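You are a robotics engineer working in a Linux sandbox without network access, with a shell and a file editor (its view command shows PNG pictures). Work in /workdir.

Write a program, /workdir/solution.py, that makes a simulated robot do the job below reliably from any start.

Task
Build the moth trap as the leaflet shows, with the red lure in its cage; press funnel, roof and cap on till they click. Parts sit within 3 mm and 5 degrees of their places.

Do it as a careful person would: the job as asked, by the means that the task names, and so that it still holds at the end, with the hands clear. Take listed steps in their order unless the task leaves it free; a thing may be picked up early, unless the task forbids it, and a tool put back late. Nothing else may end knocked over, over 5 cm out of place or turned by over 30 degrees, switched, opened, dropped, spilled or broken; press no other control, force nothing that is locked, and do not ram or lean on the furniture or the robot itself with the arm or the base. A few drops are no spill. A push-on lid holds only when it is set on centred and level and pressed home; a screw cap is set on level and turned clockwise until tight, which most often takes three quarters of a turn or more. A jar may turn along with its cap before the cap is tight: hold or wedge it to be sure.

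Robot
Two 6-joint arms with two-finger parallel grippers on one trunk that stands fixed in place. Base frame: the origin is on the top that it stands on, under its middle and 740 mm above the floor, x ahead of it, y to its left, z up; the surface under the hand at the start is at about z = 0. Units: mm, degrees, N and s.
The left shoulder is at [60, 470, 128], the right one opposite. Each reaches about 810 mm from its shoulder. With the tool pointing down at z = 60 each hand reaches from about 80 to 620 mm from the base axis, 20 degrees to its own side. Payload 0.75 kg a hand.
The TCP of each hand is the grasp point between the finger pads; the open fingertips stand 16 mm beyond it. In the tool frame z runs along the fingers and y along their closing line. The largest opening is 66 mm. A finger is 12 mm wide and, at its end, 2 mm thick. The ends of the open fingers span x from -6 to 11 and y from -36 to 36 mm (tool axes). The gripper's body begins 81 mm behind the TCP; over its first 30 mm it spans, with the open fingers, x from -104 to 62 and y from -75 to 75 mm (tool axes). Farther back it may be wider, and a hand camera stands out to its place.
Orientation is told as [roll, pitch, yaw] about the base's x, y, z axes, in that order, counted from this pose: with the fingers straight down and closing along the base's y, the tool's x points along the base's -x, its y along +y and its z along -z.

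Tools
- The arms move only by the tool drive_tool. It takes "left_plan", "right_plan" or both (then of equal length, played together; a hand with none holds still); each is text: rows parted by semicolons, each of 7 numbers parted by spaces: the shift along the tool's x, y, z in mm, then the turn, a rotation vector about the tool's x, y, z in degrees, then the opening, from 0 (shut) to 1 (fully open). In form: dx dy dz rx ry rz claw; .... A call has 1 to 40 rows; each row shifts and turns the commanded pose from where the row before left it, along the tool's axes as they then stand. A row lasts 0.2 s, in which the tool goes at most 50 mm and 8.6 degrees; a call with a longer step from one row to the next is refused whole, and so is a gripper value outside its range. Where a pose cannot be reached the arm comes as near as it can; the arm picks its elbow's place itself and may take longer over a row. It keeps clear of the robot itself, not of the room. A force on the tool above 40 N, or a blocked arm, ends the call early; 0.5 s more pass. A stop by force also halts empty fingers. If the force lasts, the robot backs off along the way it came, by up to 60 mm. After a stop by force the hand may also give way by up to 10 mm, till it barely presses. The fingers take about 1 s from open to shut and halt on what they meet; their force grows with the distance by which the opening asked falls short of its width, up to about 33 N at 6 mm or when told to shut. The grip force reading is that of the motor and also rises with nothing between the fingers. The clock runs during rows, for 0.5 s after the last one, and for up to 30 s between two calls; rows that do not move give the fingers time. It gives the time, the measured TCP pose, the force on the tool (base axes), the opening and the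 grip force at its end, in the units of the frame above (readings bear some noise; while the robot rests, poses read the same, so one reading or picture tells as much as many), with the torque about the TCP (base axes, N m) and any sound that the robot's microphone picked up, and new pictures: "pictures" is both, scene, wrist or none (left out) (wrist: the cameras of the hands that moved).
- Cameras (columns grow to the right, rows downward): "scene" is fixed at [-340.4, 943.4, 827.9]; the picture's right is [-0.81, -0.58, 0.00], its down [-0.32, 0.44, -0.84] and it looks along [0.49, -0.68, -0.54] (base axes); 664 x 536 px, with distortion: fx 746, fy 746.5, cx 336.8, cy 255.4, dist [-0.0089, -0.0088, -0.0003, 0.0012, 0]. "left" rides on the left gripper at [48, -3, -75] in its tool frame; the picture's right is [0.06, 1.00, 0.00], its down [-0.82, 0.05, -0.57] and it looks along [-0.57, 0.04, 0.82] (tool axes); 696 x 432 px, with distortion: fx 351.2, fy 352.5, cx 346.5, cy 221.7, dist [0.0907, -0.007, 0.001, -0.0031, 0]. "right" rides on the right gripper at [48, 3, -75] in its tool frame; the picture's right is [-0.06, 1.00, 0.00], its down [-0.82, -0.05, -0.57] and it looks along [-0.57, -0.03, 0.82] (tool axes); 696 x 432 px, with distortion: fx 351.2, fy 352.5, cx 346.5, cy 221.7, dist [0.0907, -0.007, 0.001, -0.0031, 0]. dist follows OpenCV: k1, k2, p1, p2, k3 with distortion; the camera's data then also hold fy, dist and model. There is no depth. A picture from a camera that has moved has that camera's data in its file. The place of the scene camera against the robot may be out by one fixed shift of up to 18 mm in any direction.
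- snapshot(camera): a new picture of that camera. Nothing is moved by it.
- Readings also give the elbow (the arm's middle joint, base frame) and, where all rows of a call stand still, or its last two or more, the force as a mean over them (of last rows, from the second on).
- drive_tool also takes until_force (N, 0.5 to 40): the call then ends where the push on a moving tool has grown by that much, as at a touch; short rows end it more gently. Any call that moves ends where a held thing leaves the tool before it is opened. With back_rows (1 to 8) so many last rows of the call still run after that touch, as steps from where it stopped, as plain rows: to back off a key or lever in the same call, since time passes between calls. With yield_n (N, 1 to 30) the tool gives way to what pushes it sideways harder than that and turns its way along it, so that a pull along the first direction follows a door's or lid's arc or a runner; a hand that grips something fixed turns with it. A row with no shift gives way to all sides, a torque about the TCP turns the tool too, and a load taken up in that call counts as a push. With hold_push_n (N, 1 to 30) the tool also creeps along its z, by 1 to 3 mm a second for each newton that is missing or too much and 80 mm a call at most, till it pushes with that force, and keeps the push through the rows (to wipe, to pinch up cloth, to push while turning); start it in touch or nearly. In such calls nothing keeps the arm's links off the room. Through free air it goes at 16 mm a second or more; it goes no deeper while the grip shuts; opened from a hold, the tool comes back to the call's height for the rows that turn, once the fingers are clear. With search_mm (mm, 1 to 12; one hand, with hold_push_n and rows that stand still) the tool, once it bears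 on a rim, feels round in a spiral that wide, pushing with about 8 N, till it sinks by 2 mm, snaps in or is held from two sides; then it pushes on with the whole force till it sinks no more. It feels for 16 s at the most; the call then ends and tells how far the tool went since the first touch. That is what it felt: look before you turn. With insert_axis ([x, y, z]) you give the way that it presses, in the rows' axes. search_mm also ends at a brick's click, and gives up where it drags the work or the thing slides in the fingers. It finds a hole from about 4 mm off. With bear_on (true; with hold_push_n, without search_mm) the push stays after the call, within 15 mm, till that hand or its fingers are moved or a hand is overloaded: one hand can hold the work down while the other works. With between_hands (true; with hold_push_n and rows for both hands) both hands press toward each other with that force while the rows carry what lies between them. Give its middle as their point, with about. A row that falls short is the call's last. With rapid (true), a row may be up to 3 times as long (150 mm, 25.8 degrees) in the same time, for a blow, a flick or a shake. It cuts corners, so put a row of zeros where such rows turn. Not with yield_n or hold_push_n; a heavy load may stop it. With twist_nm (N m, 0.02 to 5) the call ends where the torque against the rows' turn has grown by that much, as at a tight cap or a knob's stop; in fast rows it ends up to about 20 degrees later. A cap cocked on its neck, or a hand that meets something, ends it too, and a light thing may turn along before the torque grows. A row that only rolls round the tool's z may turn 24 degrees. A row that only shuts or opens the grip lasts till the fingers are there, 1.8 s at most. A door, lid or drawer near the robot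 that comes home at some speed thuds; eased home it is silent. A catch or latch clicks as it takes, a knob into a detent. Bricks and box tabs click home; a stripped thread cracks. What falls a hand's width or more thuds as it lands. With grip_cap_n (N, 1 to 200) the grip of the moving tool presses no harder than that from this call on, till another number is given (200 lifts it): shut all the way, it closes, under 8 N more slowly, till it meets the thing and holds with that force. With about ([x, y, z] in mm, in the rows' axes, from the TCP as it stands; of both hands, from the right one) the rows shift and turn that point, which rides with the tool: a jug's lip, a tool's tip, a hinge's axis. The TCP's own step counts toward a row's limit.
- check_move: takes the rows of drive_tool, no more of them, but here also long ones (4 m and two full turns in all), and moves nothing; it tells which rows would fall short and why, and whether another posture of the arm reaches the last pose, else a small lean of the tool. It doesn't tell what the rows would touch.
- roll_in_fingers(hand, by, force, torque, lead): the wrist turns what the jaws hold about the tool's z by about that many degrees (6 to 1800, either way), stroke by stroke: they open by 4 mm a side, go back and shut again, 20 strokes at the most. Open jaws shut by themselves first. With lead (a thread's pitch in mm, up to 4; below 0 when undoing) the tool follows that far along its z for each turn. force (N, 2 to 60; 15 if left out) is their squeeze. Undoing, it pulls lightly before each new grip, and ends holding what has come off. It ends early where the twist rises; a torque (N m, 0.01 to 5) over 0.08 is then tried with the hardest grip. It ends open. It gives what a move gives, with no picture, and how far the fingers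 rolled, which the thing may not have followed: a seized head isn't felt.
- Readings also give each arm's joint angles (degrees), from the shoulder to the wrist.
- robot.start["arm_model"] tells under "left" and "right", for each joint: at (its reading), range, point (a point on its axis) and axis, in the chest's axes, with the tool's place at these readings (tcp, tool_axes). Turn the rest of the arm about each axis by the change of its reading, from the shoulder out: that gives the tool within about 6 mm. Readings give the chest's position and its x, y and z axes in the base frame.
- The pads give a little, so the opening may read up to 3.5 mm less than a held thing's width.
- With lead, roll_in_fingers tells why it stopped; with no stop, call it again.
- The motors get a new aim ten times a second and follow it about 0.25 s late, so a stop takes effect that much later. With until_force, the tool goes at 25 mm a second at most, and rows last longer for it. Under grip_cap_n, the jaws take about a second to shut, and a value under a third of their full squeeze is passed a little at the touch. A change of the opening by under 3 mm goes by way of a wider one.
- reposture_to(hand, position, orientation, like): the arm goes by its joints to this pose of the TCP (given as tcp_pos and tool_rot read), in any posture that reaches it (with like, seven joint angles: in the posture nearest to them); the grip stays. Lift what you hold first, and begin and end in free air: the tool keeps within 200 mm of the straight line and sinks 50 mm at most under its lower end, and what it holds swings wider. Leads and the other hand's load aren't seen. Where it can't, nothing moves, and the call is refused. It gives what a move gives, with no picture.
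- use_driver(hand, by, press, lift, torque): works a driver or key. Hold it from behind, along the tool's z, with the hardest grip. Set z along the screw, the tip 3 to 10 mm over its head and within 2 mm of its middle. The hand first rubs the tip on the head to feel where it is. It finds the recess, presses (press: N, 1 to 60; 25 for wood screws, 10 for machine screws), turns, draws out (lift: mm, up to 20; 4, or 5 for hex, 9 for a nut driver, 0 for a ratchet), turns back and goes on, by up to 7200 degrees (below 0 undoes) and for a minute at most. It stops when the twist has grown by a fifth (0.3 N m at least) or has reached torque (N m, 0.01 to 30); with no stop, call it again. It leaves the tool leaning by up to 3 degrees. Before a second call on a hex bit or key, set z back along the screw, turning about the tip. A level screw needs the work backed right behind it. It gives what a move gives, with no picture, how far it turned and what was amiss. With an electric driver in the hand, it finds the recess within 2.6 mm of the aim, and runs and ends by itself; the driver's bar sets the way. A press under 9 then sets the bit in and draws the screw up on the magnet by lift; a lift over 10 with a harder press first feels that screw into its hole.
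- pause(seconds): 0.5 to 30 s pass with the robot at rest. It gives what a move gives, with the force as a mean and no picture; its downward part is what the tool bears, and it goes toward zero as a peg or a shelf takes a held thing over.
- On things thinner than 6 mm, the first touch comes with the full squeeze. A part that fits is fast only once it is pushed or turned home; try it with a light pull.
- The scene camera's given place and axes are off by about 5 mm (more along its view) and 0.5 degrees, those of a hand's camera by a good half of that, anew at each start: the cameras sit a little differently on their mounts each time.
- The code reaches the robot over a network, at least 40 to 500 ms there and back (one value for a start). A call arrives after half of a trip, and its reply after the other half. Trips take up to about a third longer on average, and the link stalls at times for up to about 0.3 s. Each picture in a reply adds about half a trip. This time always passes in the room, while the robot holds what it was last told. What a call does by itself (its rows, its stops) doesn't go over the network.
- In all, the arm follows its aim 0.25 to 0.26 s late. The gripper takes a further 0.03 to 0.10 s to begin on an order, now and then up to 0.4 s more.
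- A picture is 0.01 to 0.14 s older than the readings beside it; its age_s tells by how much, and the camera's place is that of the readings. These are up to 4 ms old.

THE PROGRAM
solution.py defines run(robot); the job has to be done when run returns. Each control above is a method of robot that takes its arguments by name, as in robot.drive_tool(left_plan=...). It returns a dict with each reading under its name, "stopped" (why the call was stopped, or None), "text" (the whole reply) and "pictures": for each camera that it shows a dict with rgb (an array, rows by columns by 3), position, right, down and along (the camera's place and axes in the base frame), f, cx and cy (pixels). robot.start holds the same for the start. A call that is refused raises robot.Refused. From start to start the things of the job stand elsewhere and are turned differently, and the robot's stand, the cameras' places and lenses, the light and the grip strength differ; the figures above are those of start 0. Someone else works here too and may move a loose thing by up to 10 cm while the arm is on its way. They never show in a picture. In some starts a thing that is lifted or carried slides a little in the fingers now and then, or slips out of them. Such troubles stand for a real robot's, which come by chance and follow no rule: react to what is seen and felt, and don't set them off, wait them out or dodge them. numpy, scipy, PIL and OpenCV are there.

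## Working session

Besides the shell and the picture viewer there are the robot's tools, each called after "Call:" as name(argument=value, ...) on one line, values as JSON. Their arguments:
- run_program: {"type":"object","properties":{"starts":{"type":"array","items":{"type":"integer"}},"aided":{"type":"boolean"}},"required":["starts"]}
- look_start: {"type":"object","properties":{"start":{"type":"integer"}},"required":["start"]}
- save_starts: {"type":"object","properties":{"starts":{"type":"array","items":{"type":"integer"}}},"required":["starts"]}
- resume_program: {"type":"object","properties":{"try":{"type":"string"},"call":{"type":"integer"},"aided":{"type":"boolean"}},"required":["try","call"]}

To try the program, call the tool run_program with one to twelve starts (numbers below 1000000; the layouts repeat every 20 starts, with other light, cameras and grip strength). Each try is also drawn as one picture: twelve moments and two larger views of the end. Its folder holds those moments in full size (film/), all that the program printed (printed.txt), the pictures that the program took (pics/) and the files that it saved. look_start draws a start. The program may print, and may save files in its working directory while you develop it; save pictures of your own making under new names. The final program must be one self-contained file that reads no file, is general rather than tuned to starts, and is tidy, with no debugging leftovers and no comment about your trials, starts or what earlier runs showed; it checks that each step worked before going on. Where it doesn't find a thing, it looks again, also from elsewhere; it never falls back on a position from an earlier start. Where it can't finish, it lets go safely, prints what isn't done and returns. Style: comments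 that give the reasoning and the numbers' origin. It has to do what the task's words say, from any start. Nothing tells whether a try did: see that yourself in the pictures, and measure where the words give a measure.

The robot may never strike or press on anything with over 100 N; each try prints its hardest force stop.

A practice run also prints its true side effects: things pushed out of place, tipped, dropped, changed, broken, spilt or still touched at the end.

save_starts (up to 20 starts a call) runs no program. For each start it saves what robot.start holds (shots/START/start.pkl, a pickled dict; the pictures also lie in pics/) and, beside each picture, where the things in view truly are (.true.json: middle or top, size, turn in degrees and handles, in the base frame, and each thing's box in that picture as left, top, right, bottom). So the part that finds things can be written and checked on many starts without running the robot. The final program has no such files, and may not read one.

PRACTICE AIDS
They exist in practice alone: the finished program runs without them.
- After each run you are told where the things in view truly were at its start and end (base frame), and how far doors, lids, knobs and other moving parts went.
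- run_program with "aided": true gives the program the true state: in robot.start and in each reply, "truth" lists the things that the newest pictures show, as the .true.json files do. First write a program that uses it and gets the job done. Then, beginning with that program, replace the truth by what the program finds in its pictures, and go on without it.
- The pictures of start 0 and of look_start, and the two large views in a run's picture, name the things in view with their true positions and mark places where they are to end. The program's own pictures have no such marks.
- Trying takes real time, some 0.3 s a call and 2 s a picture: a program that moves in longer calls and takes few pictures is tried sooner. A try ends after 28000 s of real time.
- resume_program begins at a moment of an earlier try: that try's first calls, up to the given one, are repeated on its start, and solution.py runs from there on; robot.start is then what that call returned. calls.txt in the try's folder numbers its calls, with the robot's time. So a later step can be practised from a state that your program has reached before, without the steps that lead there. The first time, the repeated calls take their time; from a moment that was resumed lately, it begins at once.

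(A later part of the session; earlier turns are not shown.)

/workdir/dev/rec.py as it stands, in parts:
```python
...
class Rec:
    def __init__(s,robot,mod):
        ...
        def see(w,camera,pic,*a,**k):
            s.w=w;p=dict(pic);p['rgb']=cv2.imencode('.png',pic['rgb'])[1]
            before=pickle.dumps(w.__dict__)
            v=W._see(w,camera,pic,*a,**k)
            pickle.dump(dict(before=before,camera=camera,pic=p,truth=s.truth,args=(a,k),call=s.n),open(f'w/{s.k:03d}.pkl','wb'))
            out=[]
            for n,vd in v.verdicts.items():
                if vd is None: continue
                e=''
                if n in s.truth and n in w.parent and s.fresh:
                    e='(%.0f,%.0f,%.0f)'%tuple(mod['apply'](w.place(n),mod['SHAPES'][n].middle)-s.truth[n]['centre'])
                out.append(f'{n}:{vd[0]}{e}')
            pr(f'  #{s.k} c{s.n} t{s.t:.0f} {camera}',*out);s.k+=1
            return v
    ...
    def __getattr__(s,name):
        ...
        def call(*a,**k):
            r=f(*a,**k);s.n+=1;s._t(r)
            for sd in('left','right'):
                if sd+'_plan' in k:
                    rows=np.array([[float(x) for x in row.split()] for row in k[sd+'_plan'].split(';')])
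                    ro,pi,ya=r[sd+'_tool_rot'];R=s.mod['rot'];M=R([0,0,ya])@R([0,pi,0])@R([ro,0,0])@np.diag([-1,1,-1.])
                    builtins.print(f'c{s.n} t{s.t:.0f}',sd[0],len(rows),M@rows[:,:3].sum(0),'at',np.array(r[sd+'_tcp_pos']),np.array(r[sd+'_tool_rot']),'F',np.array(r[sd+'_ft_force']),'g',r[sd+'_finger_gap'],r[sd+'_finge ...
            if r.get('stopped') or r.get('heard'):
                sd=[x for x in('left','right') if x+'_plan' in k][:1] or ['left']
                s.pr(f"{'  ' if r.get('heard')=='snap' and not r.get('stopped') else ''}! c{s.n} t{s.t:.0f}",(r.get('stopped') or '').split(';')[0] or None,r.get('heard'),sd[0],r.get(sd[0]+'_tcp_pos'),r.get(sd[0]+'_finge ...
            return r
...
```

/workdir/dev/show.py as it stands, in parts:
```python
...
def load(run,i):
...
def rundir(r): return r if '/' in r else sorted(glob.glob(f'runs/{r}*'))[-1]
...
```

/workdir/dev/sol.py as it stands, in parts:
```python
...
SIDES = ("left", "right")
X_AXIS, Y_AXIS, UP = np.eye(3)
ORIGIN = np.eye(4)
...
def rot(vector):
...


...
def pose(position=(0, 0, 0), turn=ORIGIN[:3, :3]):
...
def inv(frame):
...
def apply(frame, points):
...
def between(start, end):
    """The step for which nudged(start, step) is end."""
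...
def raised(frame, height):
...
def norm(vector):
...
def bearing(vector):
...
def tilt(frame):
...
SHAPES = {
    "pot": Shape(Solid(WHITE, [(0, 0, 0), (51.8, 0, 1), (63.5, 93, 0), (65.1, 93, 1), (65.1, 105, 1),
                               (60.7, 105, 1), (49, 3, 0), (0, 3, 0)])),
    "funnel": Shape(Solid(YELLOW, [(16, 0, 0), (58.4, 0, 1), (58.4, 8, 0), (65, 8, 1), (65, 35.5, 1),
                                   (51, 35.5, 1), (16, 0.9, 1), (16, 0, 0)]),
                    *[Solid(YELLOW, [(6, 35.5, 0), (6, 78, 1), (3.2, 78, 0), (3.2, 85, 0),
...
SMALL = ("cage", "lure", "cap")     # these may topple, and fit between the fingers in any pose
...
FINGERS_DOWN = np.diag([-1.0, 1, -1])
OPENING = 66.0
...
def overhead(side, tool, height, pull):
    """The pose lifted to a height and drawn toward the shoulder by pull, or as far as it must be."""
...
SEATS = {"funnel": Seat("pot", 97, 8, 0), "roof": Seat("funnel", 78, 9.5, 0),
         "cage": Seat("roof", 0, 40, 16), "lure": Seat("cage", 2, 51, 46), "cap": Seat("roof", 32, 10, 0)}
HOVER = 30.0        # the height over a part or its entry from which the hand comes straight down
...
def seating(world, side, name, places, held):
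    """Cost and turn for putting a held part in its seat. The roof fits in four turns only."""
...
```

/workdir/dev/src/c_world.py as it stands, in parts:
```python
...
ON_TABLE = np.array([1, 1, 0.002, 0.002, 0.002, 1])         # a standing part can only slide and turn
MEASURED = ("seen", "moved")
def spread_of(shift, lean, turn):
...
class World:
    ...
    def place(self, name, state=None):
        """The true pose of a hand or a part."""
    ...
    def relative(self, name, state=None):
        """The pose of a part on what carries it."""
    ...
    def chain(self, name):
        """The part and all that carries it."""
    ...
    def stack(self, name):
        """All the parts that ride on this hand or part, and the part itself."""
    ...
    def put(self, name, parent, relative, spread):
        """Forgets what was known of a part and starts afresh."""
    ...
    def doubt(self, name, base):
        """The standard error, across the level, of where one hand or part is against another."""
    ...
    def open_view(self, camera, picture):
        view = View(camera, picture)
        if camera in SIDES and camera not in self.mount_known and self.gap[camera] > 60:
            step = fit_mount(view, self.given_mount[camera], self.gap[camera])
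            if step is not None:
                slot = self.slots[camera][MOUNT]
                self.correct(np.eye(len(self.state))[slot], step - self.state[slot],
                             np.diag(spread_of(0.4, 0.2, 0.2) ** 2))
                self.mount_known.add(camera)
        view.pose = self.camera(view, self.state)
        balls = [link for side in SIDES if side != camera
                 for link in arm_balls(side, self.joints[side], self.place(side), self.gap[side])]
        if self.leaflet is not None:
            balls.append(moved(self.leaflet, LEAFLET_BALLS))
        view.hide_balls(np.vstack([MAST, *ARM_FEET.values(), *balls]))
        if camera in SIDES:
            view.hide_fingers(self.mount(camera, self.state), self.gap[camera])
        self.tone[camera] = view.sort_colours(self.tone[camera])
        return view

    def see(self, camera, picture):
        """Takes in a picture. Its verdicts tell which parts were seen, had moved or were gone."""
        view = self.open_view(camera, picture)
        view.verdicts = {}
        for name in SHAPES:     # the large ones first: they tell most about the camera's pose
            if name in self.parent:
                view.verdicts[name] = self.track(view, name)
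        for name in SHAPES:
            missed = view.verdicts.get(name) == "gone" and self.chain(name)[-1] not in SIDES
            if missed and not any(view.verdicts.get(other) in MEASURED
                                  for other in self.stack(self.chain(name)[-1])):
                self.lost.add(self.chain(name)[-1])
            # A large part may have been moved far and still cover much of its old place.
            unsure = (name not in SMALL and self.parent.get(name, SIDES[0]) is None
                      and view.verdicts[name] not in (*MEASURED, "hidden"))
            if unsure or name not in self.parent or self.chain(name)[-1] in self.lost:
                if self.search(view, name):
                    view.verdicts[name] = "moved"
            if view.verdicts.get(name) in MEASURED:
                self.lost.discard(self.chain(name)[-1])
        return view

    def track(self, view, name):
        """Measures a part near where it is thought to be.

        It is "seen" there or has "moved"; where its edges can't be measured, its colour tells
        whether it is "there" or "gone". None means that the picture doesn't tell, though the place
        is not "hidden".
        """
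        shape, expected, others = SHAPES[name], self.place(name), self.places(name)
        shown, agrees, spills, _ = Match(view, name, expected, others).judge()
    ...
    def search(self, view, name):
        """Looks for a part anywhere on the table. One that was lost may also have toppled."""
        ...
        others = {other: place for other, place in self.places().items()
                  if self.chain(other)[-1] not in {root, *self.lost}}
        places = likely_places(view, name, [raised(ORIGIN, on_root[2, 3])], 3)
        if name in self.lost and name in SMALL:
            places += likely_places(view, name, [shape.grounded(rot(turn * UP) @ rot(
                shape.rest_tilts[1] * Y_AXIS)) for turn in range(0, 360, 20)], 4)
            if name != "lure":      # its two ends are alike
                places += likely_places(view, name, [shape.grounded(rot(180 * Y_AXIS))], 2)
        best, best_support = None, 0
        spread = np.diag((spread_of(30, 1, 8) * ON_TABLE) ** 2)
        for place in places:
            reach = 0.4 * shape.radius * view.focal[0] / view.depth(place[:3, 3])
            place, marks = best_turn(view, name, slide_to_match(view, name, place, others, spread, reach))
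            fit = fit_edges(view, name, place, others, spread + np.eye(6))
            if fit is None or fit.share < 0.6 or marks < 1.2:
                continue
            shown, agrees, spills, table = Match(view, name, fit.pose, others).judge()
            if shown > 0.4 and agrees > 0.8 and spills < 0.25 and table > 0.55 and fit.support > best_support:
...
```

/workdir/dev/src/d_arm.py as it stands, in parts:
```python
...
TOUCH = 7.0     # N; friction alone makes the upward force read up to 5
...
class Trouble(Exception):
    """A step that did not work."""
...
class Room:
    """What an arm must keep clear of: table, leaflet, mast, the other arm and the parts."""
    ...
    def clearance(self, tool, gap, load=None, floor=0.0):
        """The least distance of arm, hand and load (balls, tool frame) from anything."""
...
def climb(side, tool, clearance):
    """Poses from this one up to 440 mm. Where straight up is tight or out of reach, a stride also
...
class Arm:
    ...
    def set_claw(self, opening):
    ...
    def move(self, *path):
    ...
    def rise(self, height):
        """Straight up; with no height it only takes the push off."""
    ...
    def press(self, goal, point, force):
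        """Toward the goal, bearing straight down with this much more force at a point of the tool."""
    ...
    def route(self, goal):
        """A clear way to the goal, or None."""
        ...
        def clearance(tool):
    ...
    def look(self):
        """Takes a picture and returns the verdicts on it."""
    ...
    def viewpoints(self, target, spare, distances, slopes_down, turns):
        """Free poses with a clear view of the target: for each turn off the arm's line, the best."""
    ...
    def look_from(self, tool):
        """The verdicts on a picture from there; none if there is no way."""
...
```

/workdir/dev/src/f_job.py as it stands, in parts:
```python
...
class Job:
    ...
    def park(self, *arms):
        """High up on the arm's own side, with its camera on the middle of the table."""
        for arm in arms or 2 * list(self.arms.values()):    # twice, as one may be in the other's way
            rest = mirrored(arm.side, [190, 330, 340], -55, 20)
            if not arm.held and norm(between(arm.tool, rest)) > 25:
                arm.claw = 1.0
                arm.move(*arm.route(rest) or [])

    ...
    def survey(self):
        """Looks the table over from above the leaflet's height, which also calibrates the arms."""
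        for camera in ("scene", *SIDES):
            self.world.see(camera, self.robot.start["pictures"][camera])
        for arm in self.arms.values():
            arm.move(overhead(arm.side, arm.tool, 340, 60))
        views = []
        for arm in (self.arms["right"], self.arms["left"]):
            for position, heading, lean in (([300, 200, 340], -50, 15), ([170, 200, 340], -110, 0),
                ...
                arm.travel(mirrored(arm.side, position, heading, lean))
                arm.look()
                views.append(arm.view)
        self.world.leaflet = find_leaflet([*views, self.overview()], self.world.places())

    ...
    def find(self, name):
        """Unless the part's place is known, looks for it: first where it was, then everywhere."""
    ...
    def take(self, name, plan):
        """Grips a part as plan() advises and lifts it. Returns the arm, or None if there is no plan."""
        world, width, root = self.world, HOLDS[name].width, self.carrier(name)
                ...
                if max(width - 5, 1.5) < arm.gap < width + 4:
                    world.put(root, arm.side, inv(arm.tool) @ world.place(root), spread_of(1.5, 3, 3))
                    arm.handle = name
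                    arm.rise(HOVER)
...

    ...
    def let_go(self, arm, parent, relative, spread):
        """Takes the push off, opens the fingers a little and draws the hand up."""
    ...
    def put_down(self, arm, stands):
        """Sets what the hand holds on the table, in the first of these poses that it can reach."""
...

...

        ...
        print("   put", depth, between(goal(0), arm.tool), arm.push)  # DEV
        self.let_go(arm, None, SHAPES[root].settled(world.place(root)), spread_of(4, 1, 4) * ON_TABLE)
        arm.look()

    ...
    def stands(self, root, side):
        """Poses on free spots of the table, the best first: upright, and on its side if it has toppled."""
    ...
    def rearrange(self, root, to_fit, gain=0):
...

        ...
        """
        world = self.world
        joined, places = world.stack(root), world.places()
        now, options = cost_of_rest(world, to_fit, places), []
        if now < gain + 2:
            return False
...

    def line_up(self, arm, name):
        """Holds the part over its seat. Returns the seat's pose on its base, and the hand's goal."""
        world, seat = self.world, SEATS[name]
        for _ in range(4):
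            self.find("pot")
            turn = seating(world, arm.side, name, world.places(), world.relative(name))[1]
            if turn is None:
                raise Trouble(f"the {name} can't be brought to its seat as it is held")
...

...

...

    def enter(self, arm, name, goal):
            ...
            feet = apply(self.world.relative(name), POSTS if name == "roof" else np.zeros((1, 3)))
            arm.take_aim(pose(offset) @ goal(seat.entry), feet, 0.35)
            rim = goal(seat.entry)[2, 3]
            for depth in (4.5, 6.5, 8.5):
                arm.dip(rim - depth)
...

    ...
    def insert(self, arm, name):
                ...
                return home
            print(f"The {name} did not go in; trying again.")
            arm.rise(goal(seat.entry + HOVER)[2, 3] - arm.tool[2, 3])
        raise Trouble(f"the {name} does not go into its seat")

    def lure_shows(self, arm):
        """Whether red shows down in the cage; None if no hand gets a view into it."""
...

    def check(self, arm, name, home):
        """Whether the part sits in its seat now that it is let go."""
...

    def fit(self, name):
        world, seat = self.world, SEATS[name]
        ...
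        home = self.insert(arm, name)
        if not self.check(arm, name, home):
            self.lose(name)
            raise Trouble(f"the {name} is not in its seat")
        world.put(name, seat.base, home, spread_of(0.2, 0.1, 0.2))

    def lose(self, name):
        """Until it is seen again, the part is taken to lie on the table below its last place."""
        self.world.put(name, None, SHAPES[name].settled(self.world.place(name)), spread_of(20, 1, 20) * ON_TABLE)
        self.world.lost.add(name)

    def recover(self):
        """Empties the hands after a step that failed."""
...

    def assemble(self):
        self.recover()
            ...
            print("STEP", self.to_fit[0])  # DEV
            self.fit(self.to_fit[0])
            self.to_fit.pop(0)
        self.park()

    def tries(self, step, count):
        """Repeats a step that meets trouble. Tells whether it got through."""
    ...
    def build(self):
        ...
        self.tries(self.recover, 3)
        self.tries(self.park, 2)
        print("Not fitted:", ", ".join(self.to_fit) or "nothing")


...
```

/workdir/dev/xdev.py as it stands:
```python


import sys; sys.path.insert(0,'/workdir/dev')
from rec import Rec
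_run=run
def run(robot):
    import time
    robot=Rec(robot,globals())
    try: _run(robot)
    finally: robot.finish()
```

```bash
cd /workdir; export OMP_NUM_THREADS=1; python - <<'EOF'
p='/workdir/dev/src/c_world.py';s=open(p).read()
a=s.index("        for name in SHAPES:\n            missed =");b=s.index("        return view\n\n    def track")
s=s[:a]+'''        for name in SHAPES:
            root, verdict = self.chain(name)[-1], view.verdicts.get(name)
            if root in SIDES or self.shows(view.verdicts, root):
                self.lost.discard(root)
                continue
            if verdict == "gone":
                self.lost.add(root)
            # A large part may have been moved far and still cover much of its old place.
            wanted = name not in self.parent or root in self.lost or name not in SMALL and verdict != "hidden"
            if wanted and self.search(view, name):
                view.verdicts[name] = "moved"
                self.lost.discard(root)
'''+s[b:]
s=s.replace('''    def track(self, view, name):''','''    def shows(self, verdicts, root):
        """Whether this part, or one that rides on it, was measured."""
        return any(verdicts.get(name) in MEASURED for name in self.stack(root))

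    def track(self, view, name):''')
s=s.replace('''        best, best_support = None, 0
''','''        if name in self.parent and root not in self.lost:   # others move things by 10 cm at most
            places = [place for place in places if norm((place - self.place(name))[:2, 3]) < 130]
        best, best_support = None, 0
''')
open(p,'w').write(s)

p='/workdir/dev/src/f_job.py';s=open(p).read()
s=s.replace('''            if not arm.held and norm(between(arm.tool, rest)) > 25:
                arm.claw = 1.0
''','''            if norm(between(arm.tool, rest)) > 25:
                arm.claw = float(not arm.held)
''')
s=s.replace('''            arm.move(overhead(arm.side, arm.tool, 340, 60))
''','''            room = Room(self.world, arm.side)
            arm.move(*[tool for tool in climb(arm.side, arm.tool, lambda tool: room.clearance(tool, OPENING))
                       if tool[2, 3] < 350])
''')
s=s.replace("spread_of(4, 1, 4) * ON_TABLE)","spread_of(4, 1, 4))").replace("spread_of(20, 1, 20) * ON_TABLE)","spread_of(20, 1, 20))")
s=s.replace("spread_of(1.5, 3, 3))\n                    arm.handle","spread_of(1.5, 4, 3))\n                    arm.handle")
a=s.index("        arm.look()\n        watching =");b=s.index("    def line_up(self")
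s=s[:a]+'''        trap = world.place("pot")
        looks = [arm.look(), other.look()] if other.watches == name else [arm.look()]
        target = apply(world.place(seat.base), (seat.height + seat.entry + 10) * UP)
        views = other.viewpoints(target, 90, [230, 270, 320, 400], [33, 22, 45], [35, -35, 0, 60, -60, 18, -18])
        for tool in islice(views, 4):
            sure = len(looks) > 1 and world.shows(looks[-1], "pot") and world.doubt(name, seat.base) < 0.6
            if sure or "pot" in world.lost or norm(between(trap, world.place("pot"))[:3]) > 15:
                break
            looks.append(other.look_from(tool))
            other.watches = name
        if not any(world.shows(verdicts, "pot") for verdicts in looks):
            world.lost.add("pot")
        print("   doubt", round(world.doubt(name, seat.base), 2), between(ORIGIN, world.relative(name)))  # DEV
        return "pot" not in world.lost and world.doubt(name, seat.base) < 1.5

'''+s[b:]
s=s.replace("feet, 0.35)","feet, 0.45)").replace("(4.5, 6.5, 8.5)","(5.5, 7.5, 9.5, 11.5)")

a=s.index("    def check(self, arm, name, home):");b=s.index("    def fit(self, name):")
s=s[:a]+'''    def check(self, arm, name, home, clicked):
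        """Whether a part that has left the fingers is fitted. If it isn't even in sight, it is lost."""
        world, seat, other = self.world, SEATS[name], self.other(arm)
        verdicts = [arm.look().get(name), other.look().get(name)]
        target = apply(world.place(name), SHAPES[name].height * UP)
        for tool in islice(other.viewpoints(target, 90, [230, 300], [45, 33], [0, 35, -35]), 3):
            if name == "lure" or set(verdicts) & set(MEASURED):
                break
            verdicts.append(other.look_from(tool).get(name))
        seen = self.lure_shows(arm) if name == "lure" else set(verdicts) & set(MEASURED)
        off = between(home, world.relative(name))
        print("   seated", verdicts, off)  # DEV
        # A click is proof enough unless a picture speaks against it.
        fitted = (clicked or seen and seat.release) and norm(off[:3]) < 3 and norm(off[3:5]) < 5
        if fitted:
            world.put(name, seat.base, home, spread_of(0.2, 0.1, 0.2))
            self.to_fit.remove(name)
        elif not seen:
            self.lose(name)
        return fitted

'''+s[b:]
s=s.replace('''        if not self.check(arm, name, home):
            self.lose(name)
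            raise Trouble(f"the {name} is not in its seat")
        world.put(name, seat.base, home, spread_of(0.2, 0.1, 0.2))
''','''        if not self.check(arm, name, home, "snap" in arm.heard):
            raise Trouble(f"the {name} is not in its seat")
''')
s=s.replace('''        world, seat = self.world, SEATS[name]
        self.find("pot")
        arm = next((arm for arm in self.arms.values() if arm.held == name), None)
        for _ in range(3):
            arm = arm or self.take(''','''        world = self.world
        self.find("pot")
        for _ in range(3):
            arm = self.take(''')
s=s.replace('''            self.fit(self.to_fit[0])
            self.to_fit.pop(0)
''','''            self.fit(self.to_fit[0])
''')
a=s.index("    def recover(self):");b=s.index("    def assemble(self):")
s=s[:a]+'''    def after_slip(self, arm):
        """A part that slips out over its seat may stay on the trap, or even fall into place."""
        world, name, home = self.world, arm.held, None
        if name == self.to_fit[0]:
            seat = SEATS[name]
            over = inv(world.place(seat.base)) @ world.place(name)
            if norm(over[:2, 3]) < 30:
                home = pose(seat.height * UP, rot(bearing(over[:3, 0]) * UP))
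                world.put(name, seat.base, home, spread_of(6, 5, 5))
        if home is None:
            self.lose(name)
        arm.set_claw(OPENING)
        arm.rise(HOVER)
        if home is None:
            arm.look()
        else:
            self.check(arm, name, home, False)

    def recover(self):
        """Empties the hands after a step that failed."""
        for arm in self.arms.values():
            if arm.slipped:
                self.after_slip(arm)
            elif arm.held:
                self.put_down(arm, self.stands(arm.held, arm.side))

    def abandon(self):
        """Where a load can't be taken to a free spot, it is lowered onto whatever is under it."""
        for arm in self.arms.values():
            while arm.held and arm.push < TOUCH and arm.tool[2, 3] > 15:
                arm.press(raised(arm.tool, -8), np.zeros(3), 0)
            if arm.held:
                self.let_go(arm, None, self.world.place(arm.held), spread_of(20, 1, 20))
        self.park()

'''+s[b:]
s=s.replace('''        self.tries(self.park, 2)
''','''        self.tries(self.abandon, 2)
''')
s=s.replace('''            print(f"The {name} did not go in; trying again.")
            arm.rise(goal(seat.entry + HOVER)[2, 3] - arm.tool[2, 3])
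''','''            print(f"The {name} did not go in.")
            arm.rise(goal(seat.entry + HOVER)[2, 3] - arm.tool[2, 3])
''')
open(p,'w').write(s)
p='/workdir/dev/rec.py';s=open(p).read()
s=s.replace("if vd is None: continue","if vd in (None,'hidden'): continue")
s=s.replace("r.get('heard')=='snap'","'snap' in (r.get('heard') or '')")
open(p,'w').write(s)
EOF
sh dev/mk.sh dev/xdev.py; cat > dev/t20.py <<'EOF'
from show import *
import time
w,d,pic=load(rundir('020_start7'),88);w.see(d['camera'],pic)
arm=Arm(None,w,'left');arm.claw=0;arm.handle='cap';name='cap';seat=SEATS[name]
turn=seating(w,'left',name,w.places(),w.relative(name))[1]
goal=raised(w.place(seat.base)@pose(seat.height*UP,rot(turn*UP))@inv(w.relative(name)),40)
room=Room(w,'left');t=time.time();path=arm.route(goal);print(time.time()-t)
for p in path: print(p[:3,3].round(),round(tilt(p@pose(turn=FINGERS_DOWN))),round(room.clearance(p,arm.gap,arm.load())),end=' | ')
w,d,pic=load(rundir('020_start9'),27);t=time.time();print(w.see(d['camera'],pic).verdicts,w.place('pot')[:3,3],time.time()-t)
w,d,pic=load(rundir('020_start9'),26);t=time.time();print(w.see(d['camera'],pic).verdicts,w.place('pot')[:3,3],time.time()-t)
w,d,pic=load(rundir('020_start9'),28);t=time.time();print(w.see(d['camera'],pic).verdicts,w.place('pot')[:3,3],time.time()-t)
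EOF
python dev/t20.py; python dev/t8.py "range(20)" | tail -22 | cut -c1-150
```

```text
0.43028926849365234
[500. 102.  67.] 1 21 | [500. 102.  87.] 4 14 | [510. 113. 107.] 4 25 | [510. 113. 127.] 4 25 | [510. 113. 147.] 9 25 | [510. 113. 167.] 9 36 | [510. 113. 187.] 14 46 | [510. 113. 207.] 14 64 | [510. 113. 227.] 19 70 | [510. 113. 247.] 19 75 | [510. 113. 267.] 24 82 | [510. 113. 287.] 29 91 | [510. 113. 287.] 29 91 | [481. 110. 285.] 24 65 | [453. 109. 283.] 19 45 | [424. 110. 282.] 15 40 | [396. 113. 283.] 10 37 | [369. 117. 286.] 5 33 | [342. 123. 290.] 0 39 | [342. 123. 290.] 0 39 | [342. 123. 270.] 0 20 | {'pot': 'moved', 'funnel': 'seen', 'roof': 'seen', 'cap': 'seen', 'cage': 'hidden', 'lure': 'hidden'} [165.28 -48.02   0.  ] 1.684039831161499
{'pot': 'there', 'funnel': 'seen', 'roof': 'hidden', 'cap': 'hidden', 'cage': 'hidden', 'lure': 'hidden'} [158.42  20.07   0.  ] 0.6902351379394531
{'pot': None, 'funnel': 'seen', 'roof': 'hidden', 'cap': 'seen', 'cage': 'hidden', 'lure': 'gone'} [158.6   20.36   0.  ] 0.9311842918395996
0 pot(9,-3) funnel(11,-3,-0) roof(6,-5,-1) cap(8,-5) cage-- lure(9,-4) ['left', 'right']
1 pot(2,-2) funnel(1,3,0) roof(-2,-1,-1) cap(1,2) cage(88,-125) lure(1,3) ['left', 'right']
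2 pot(-1,3) funnel(-3,3,1) roof-- cap(-1,1) cage(-0,3) lure(-1,3) ['left', 'right']
3 pot(3,-6) funnel(4,-4,-0) roof(0,-7,0) cap(2,-6) cage(2,-4) lure(1,-6) ['left', 'right']
4 pot(-4,-3) funnel-- roof(-1,-0,0) cap(-6,2) cage(-3,-1) lure(-3,1) ['left', 'right']
5 pot(7,3) funnel(4,0,1) roof(5,-0,-1) cap(8,-0) cage(8,-1) lure(6,-0) ['left', 'right']
6 pot(3,1) funnel(-1,0,0) roof-- cap(1,-2) cage-- lure-- ['left', 'right']
7 pot(-2,-2) funnel(-2,-1,0) roof(-2,-1,0) cap(-1,-2) cage(-2,-1) lure(-2,-3) ['left', 'right']
8 pot(-5,-4) funnel(-6,-2,1) roof(-7,-3,-0) cap(-5,-3) cage-- lure(-4,-2) ['right']
9 pot(0,1) funnel-- roof(3,1,0) cap(1,0) cage(1,-1) lure(-0,-1) ['left', 'right']
10 pot(-2,-4) funnel-- roof(-4,-6,-1) cap(-3,-6) cage(-3,-5) lure(-2,-4) ['left', 'right']
11 pot(-1,0) funnel(-2,-1,1) roof(-0,-2,-0) cap(0,-0) cage(-1,-2) lure(-2,-1) ['left', 'right']
12 pot(-0,7) funnel(-1,5,0) roof(-1,4,-0) cap(-1,5) cage(-1,5) lure(0,4) ['left', 'right']
13 pot(-6,-2) funnel(-8,-3,0) roof(-7,-4,0) cap(-6,-3) cage(-8,-3) lure(-6,-2) ['left', 'right']
14 pot(1,-4) funnel(-2,-3,1) roof(2,-0,0) cap(1,-1) cage(-1,-2) lure(-0,-1) ['left', 'right']
15 pot(1,5) funnel(2,4,-1) roof(-0,3,0) cap(1,3) cage(0,3) lure-- ['right']
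16 pot(7,-2) funnel(3,-1,1) roof(5,-10,-1) cap(7,-10) cage(-0,6) lure(1,5) ['left', 'right']
17 pot(2,-20) funnel(3,-19,-1) roof(-6,-17,-0) cap-- cage-- lure-- ['right']
18 pot(6,-2) funnel(4,-3,0) roof(3,-4,0) cap(4,-2) cage(3,-2) lure(4,-2) ['right']
19 pot(8,12) funnel(8,12,0) roof(-10,-8,-3) cap(4,8) cage-- lure(4,7) ['left', 'right']
```

```bash
cd /workdir && ls dev dev/src && wc -l dev/src/*.py && cat dev/mk.sh dev/build.sh
```

```text
dev:
__pycache__
ba.py
ba4.pkl
build.sh
crop.py
dims.py
fing.py
geo.py
lib0.py
mk.sh
mont.py
mv.py
rec.py
replay.py
sheet.py
show.py
sol.py
src
src_v1
t1.py
t10.py
t11.py
t12.py
t13.py
t14.py
t15.py
t16.py
t17.py
t18.py
t19.py
t2.py
t20.py
t3.py
t4.py
t5.py
t6.py
t7.py
t8.py
t9.py
v
viz.py
x1.py
x2.py
x3.py
x3t.py
x4.py
x5.py
x6.py
xdev.py
xlib.py
zoom.py

dev/src:
a_base.py
b_view.py
c_world.py
d_arm.py
e_plan.py
f_job.py
   310 dev/src/a_base.py
   422 dev/src/b_view.py
   305 dev/src/c_world.py
   339 dev/src/d_arm.py
   142 dev/src/e_plan.py
   481 dev/src/f_job.py
  1999 total
#!/bin/sh
# builds solution.py from the sources plus an experiment tail
cd /workdir; sh dev/build.sh; cat dev/sol.py $1 > solution.py
#!/bin/sh
cd /workdir; cat dev/src/*.py > dev/sol.py
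```

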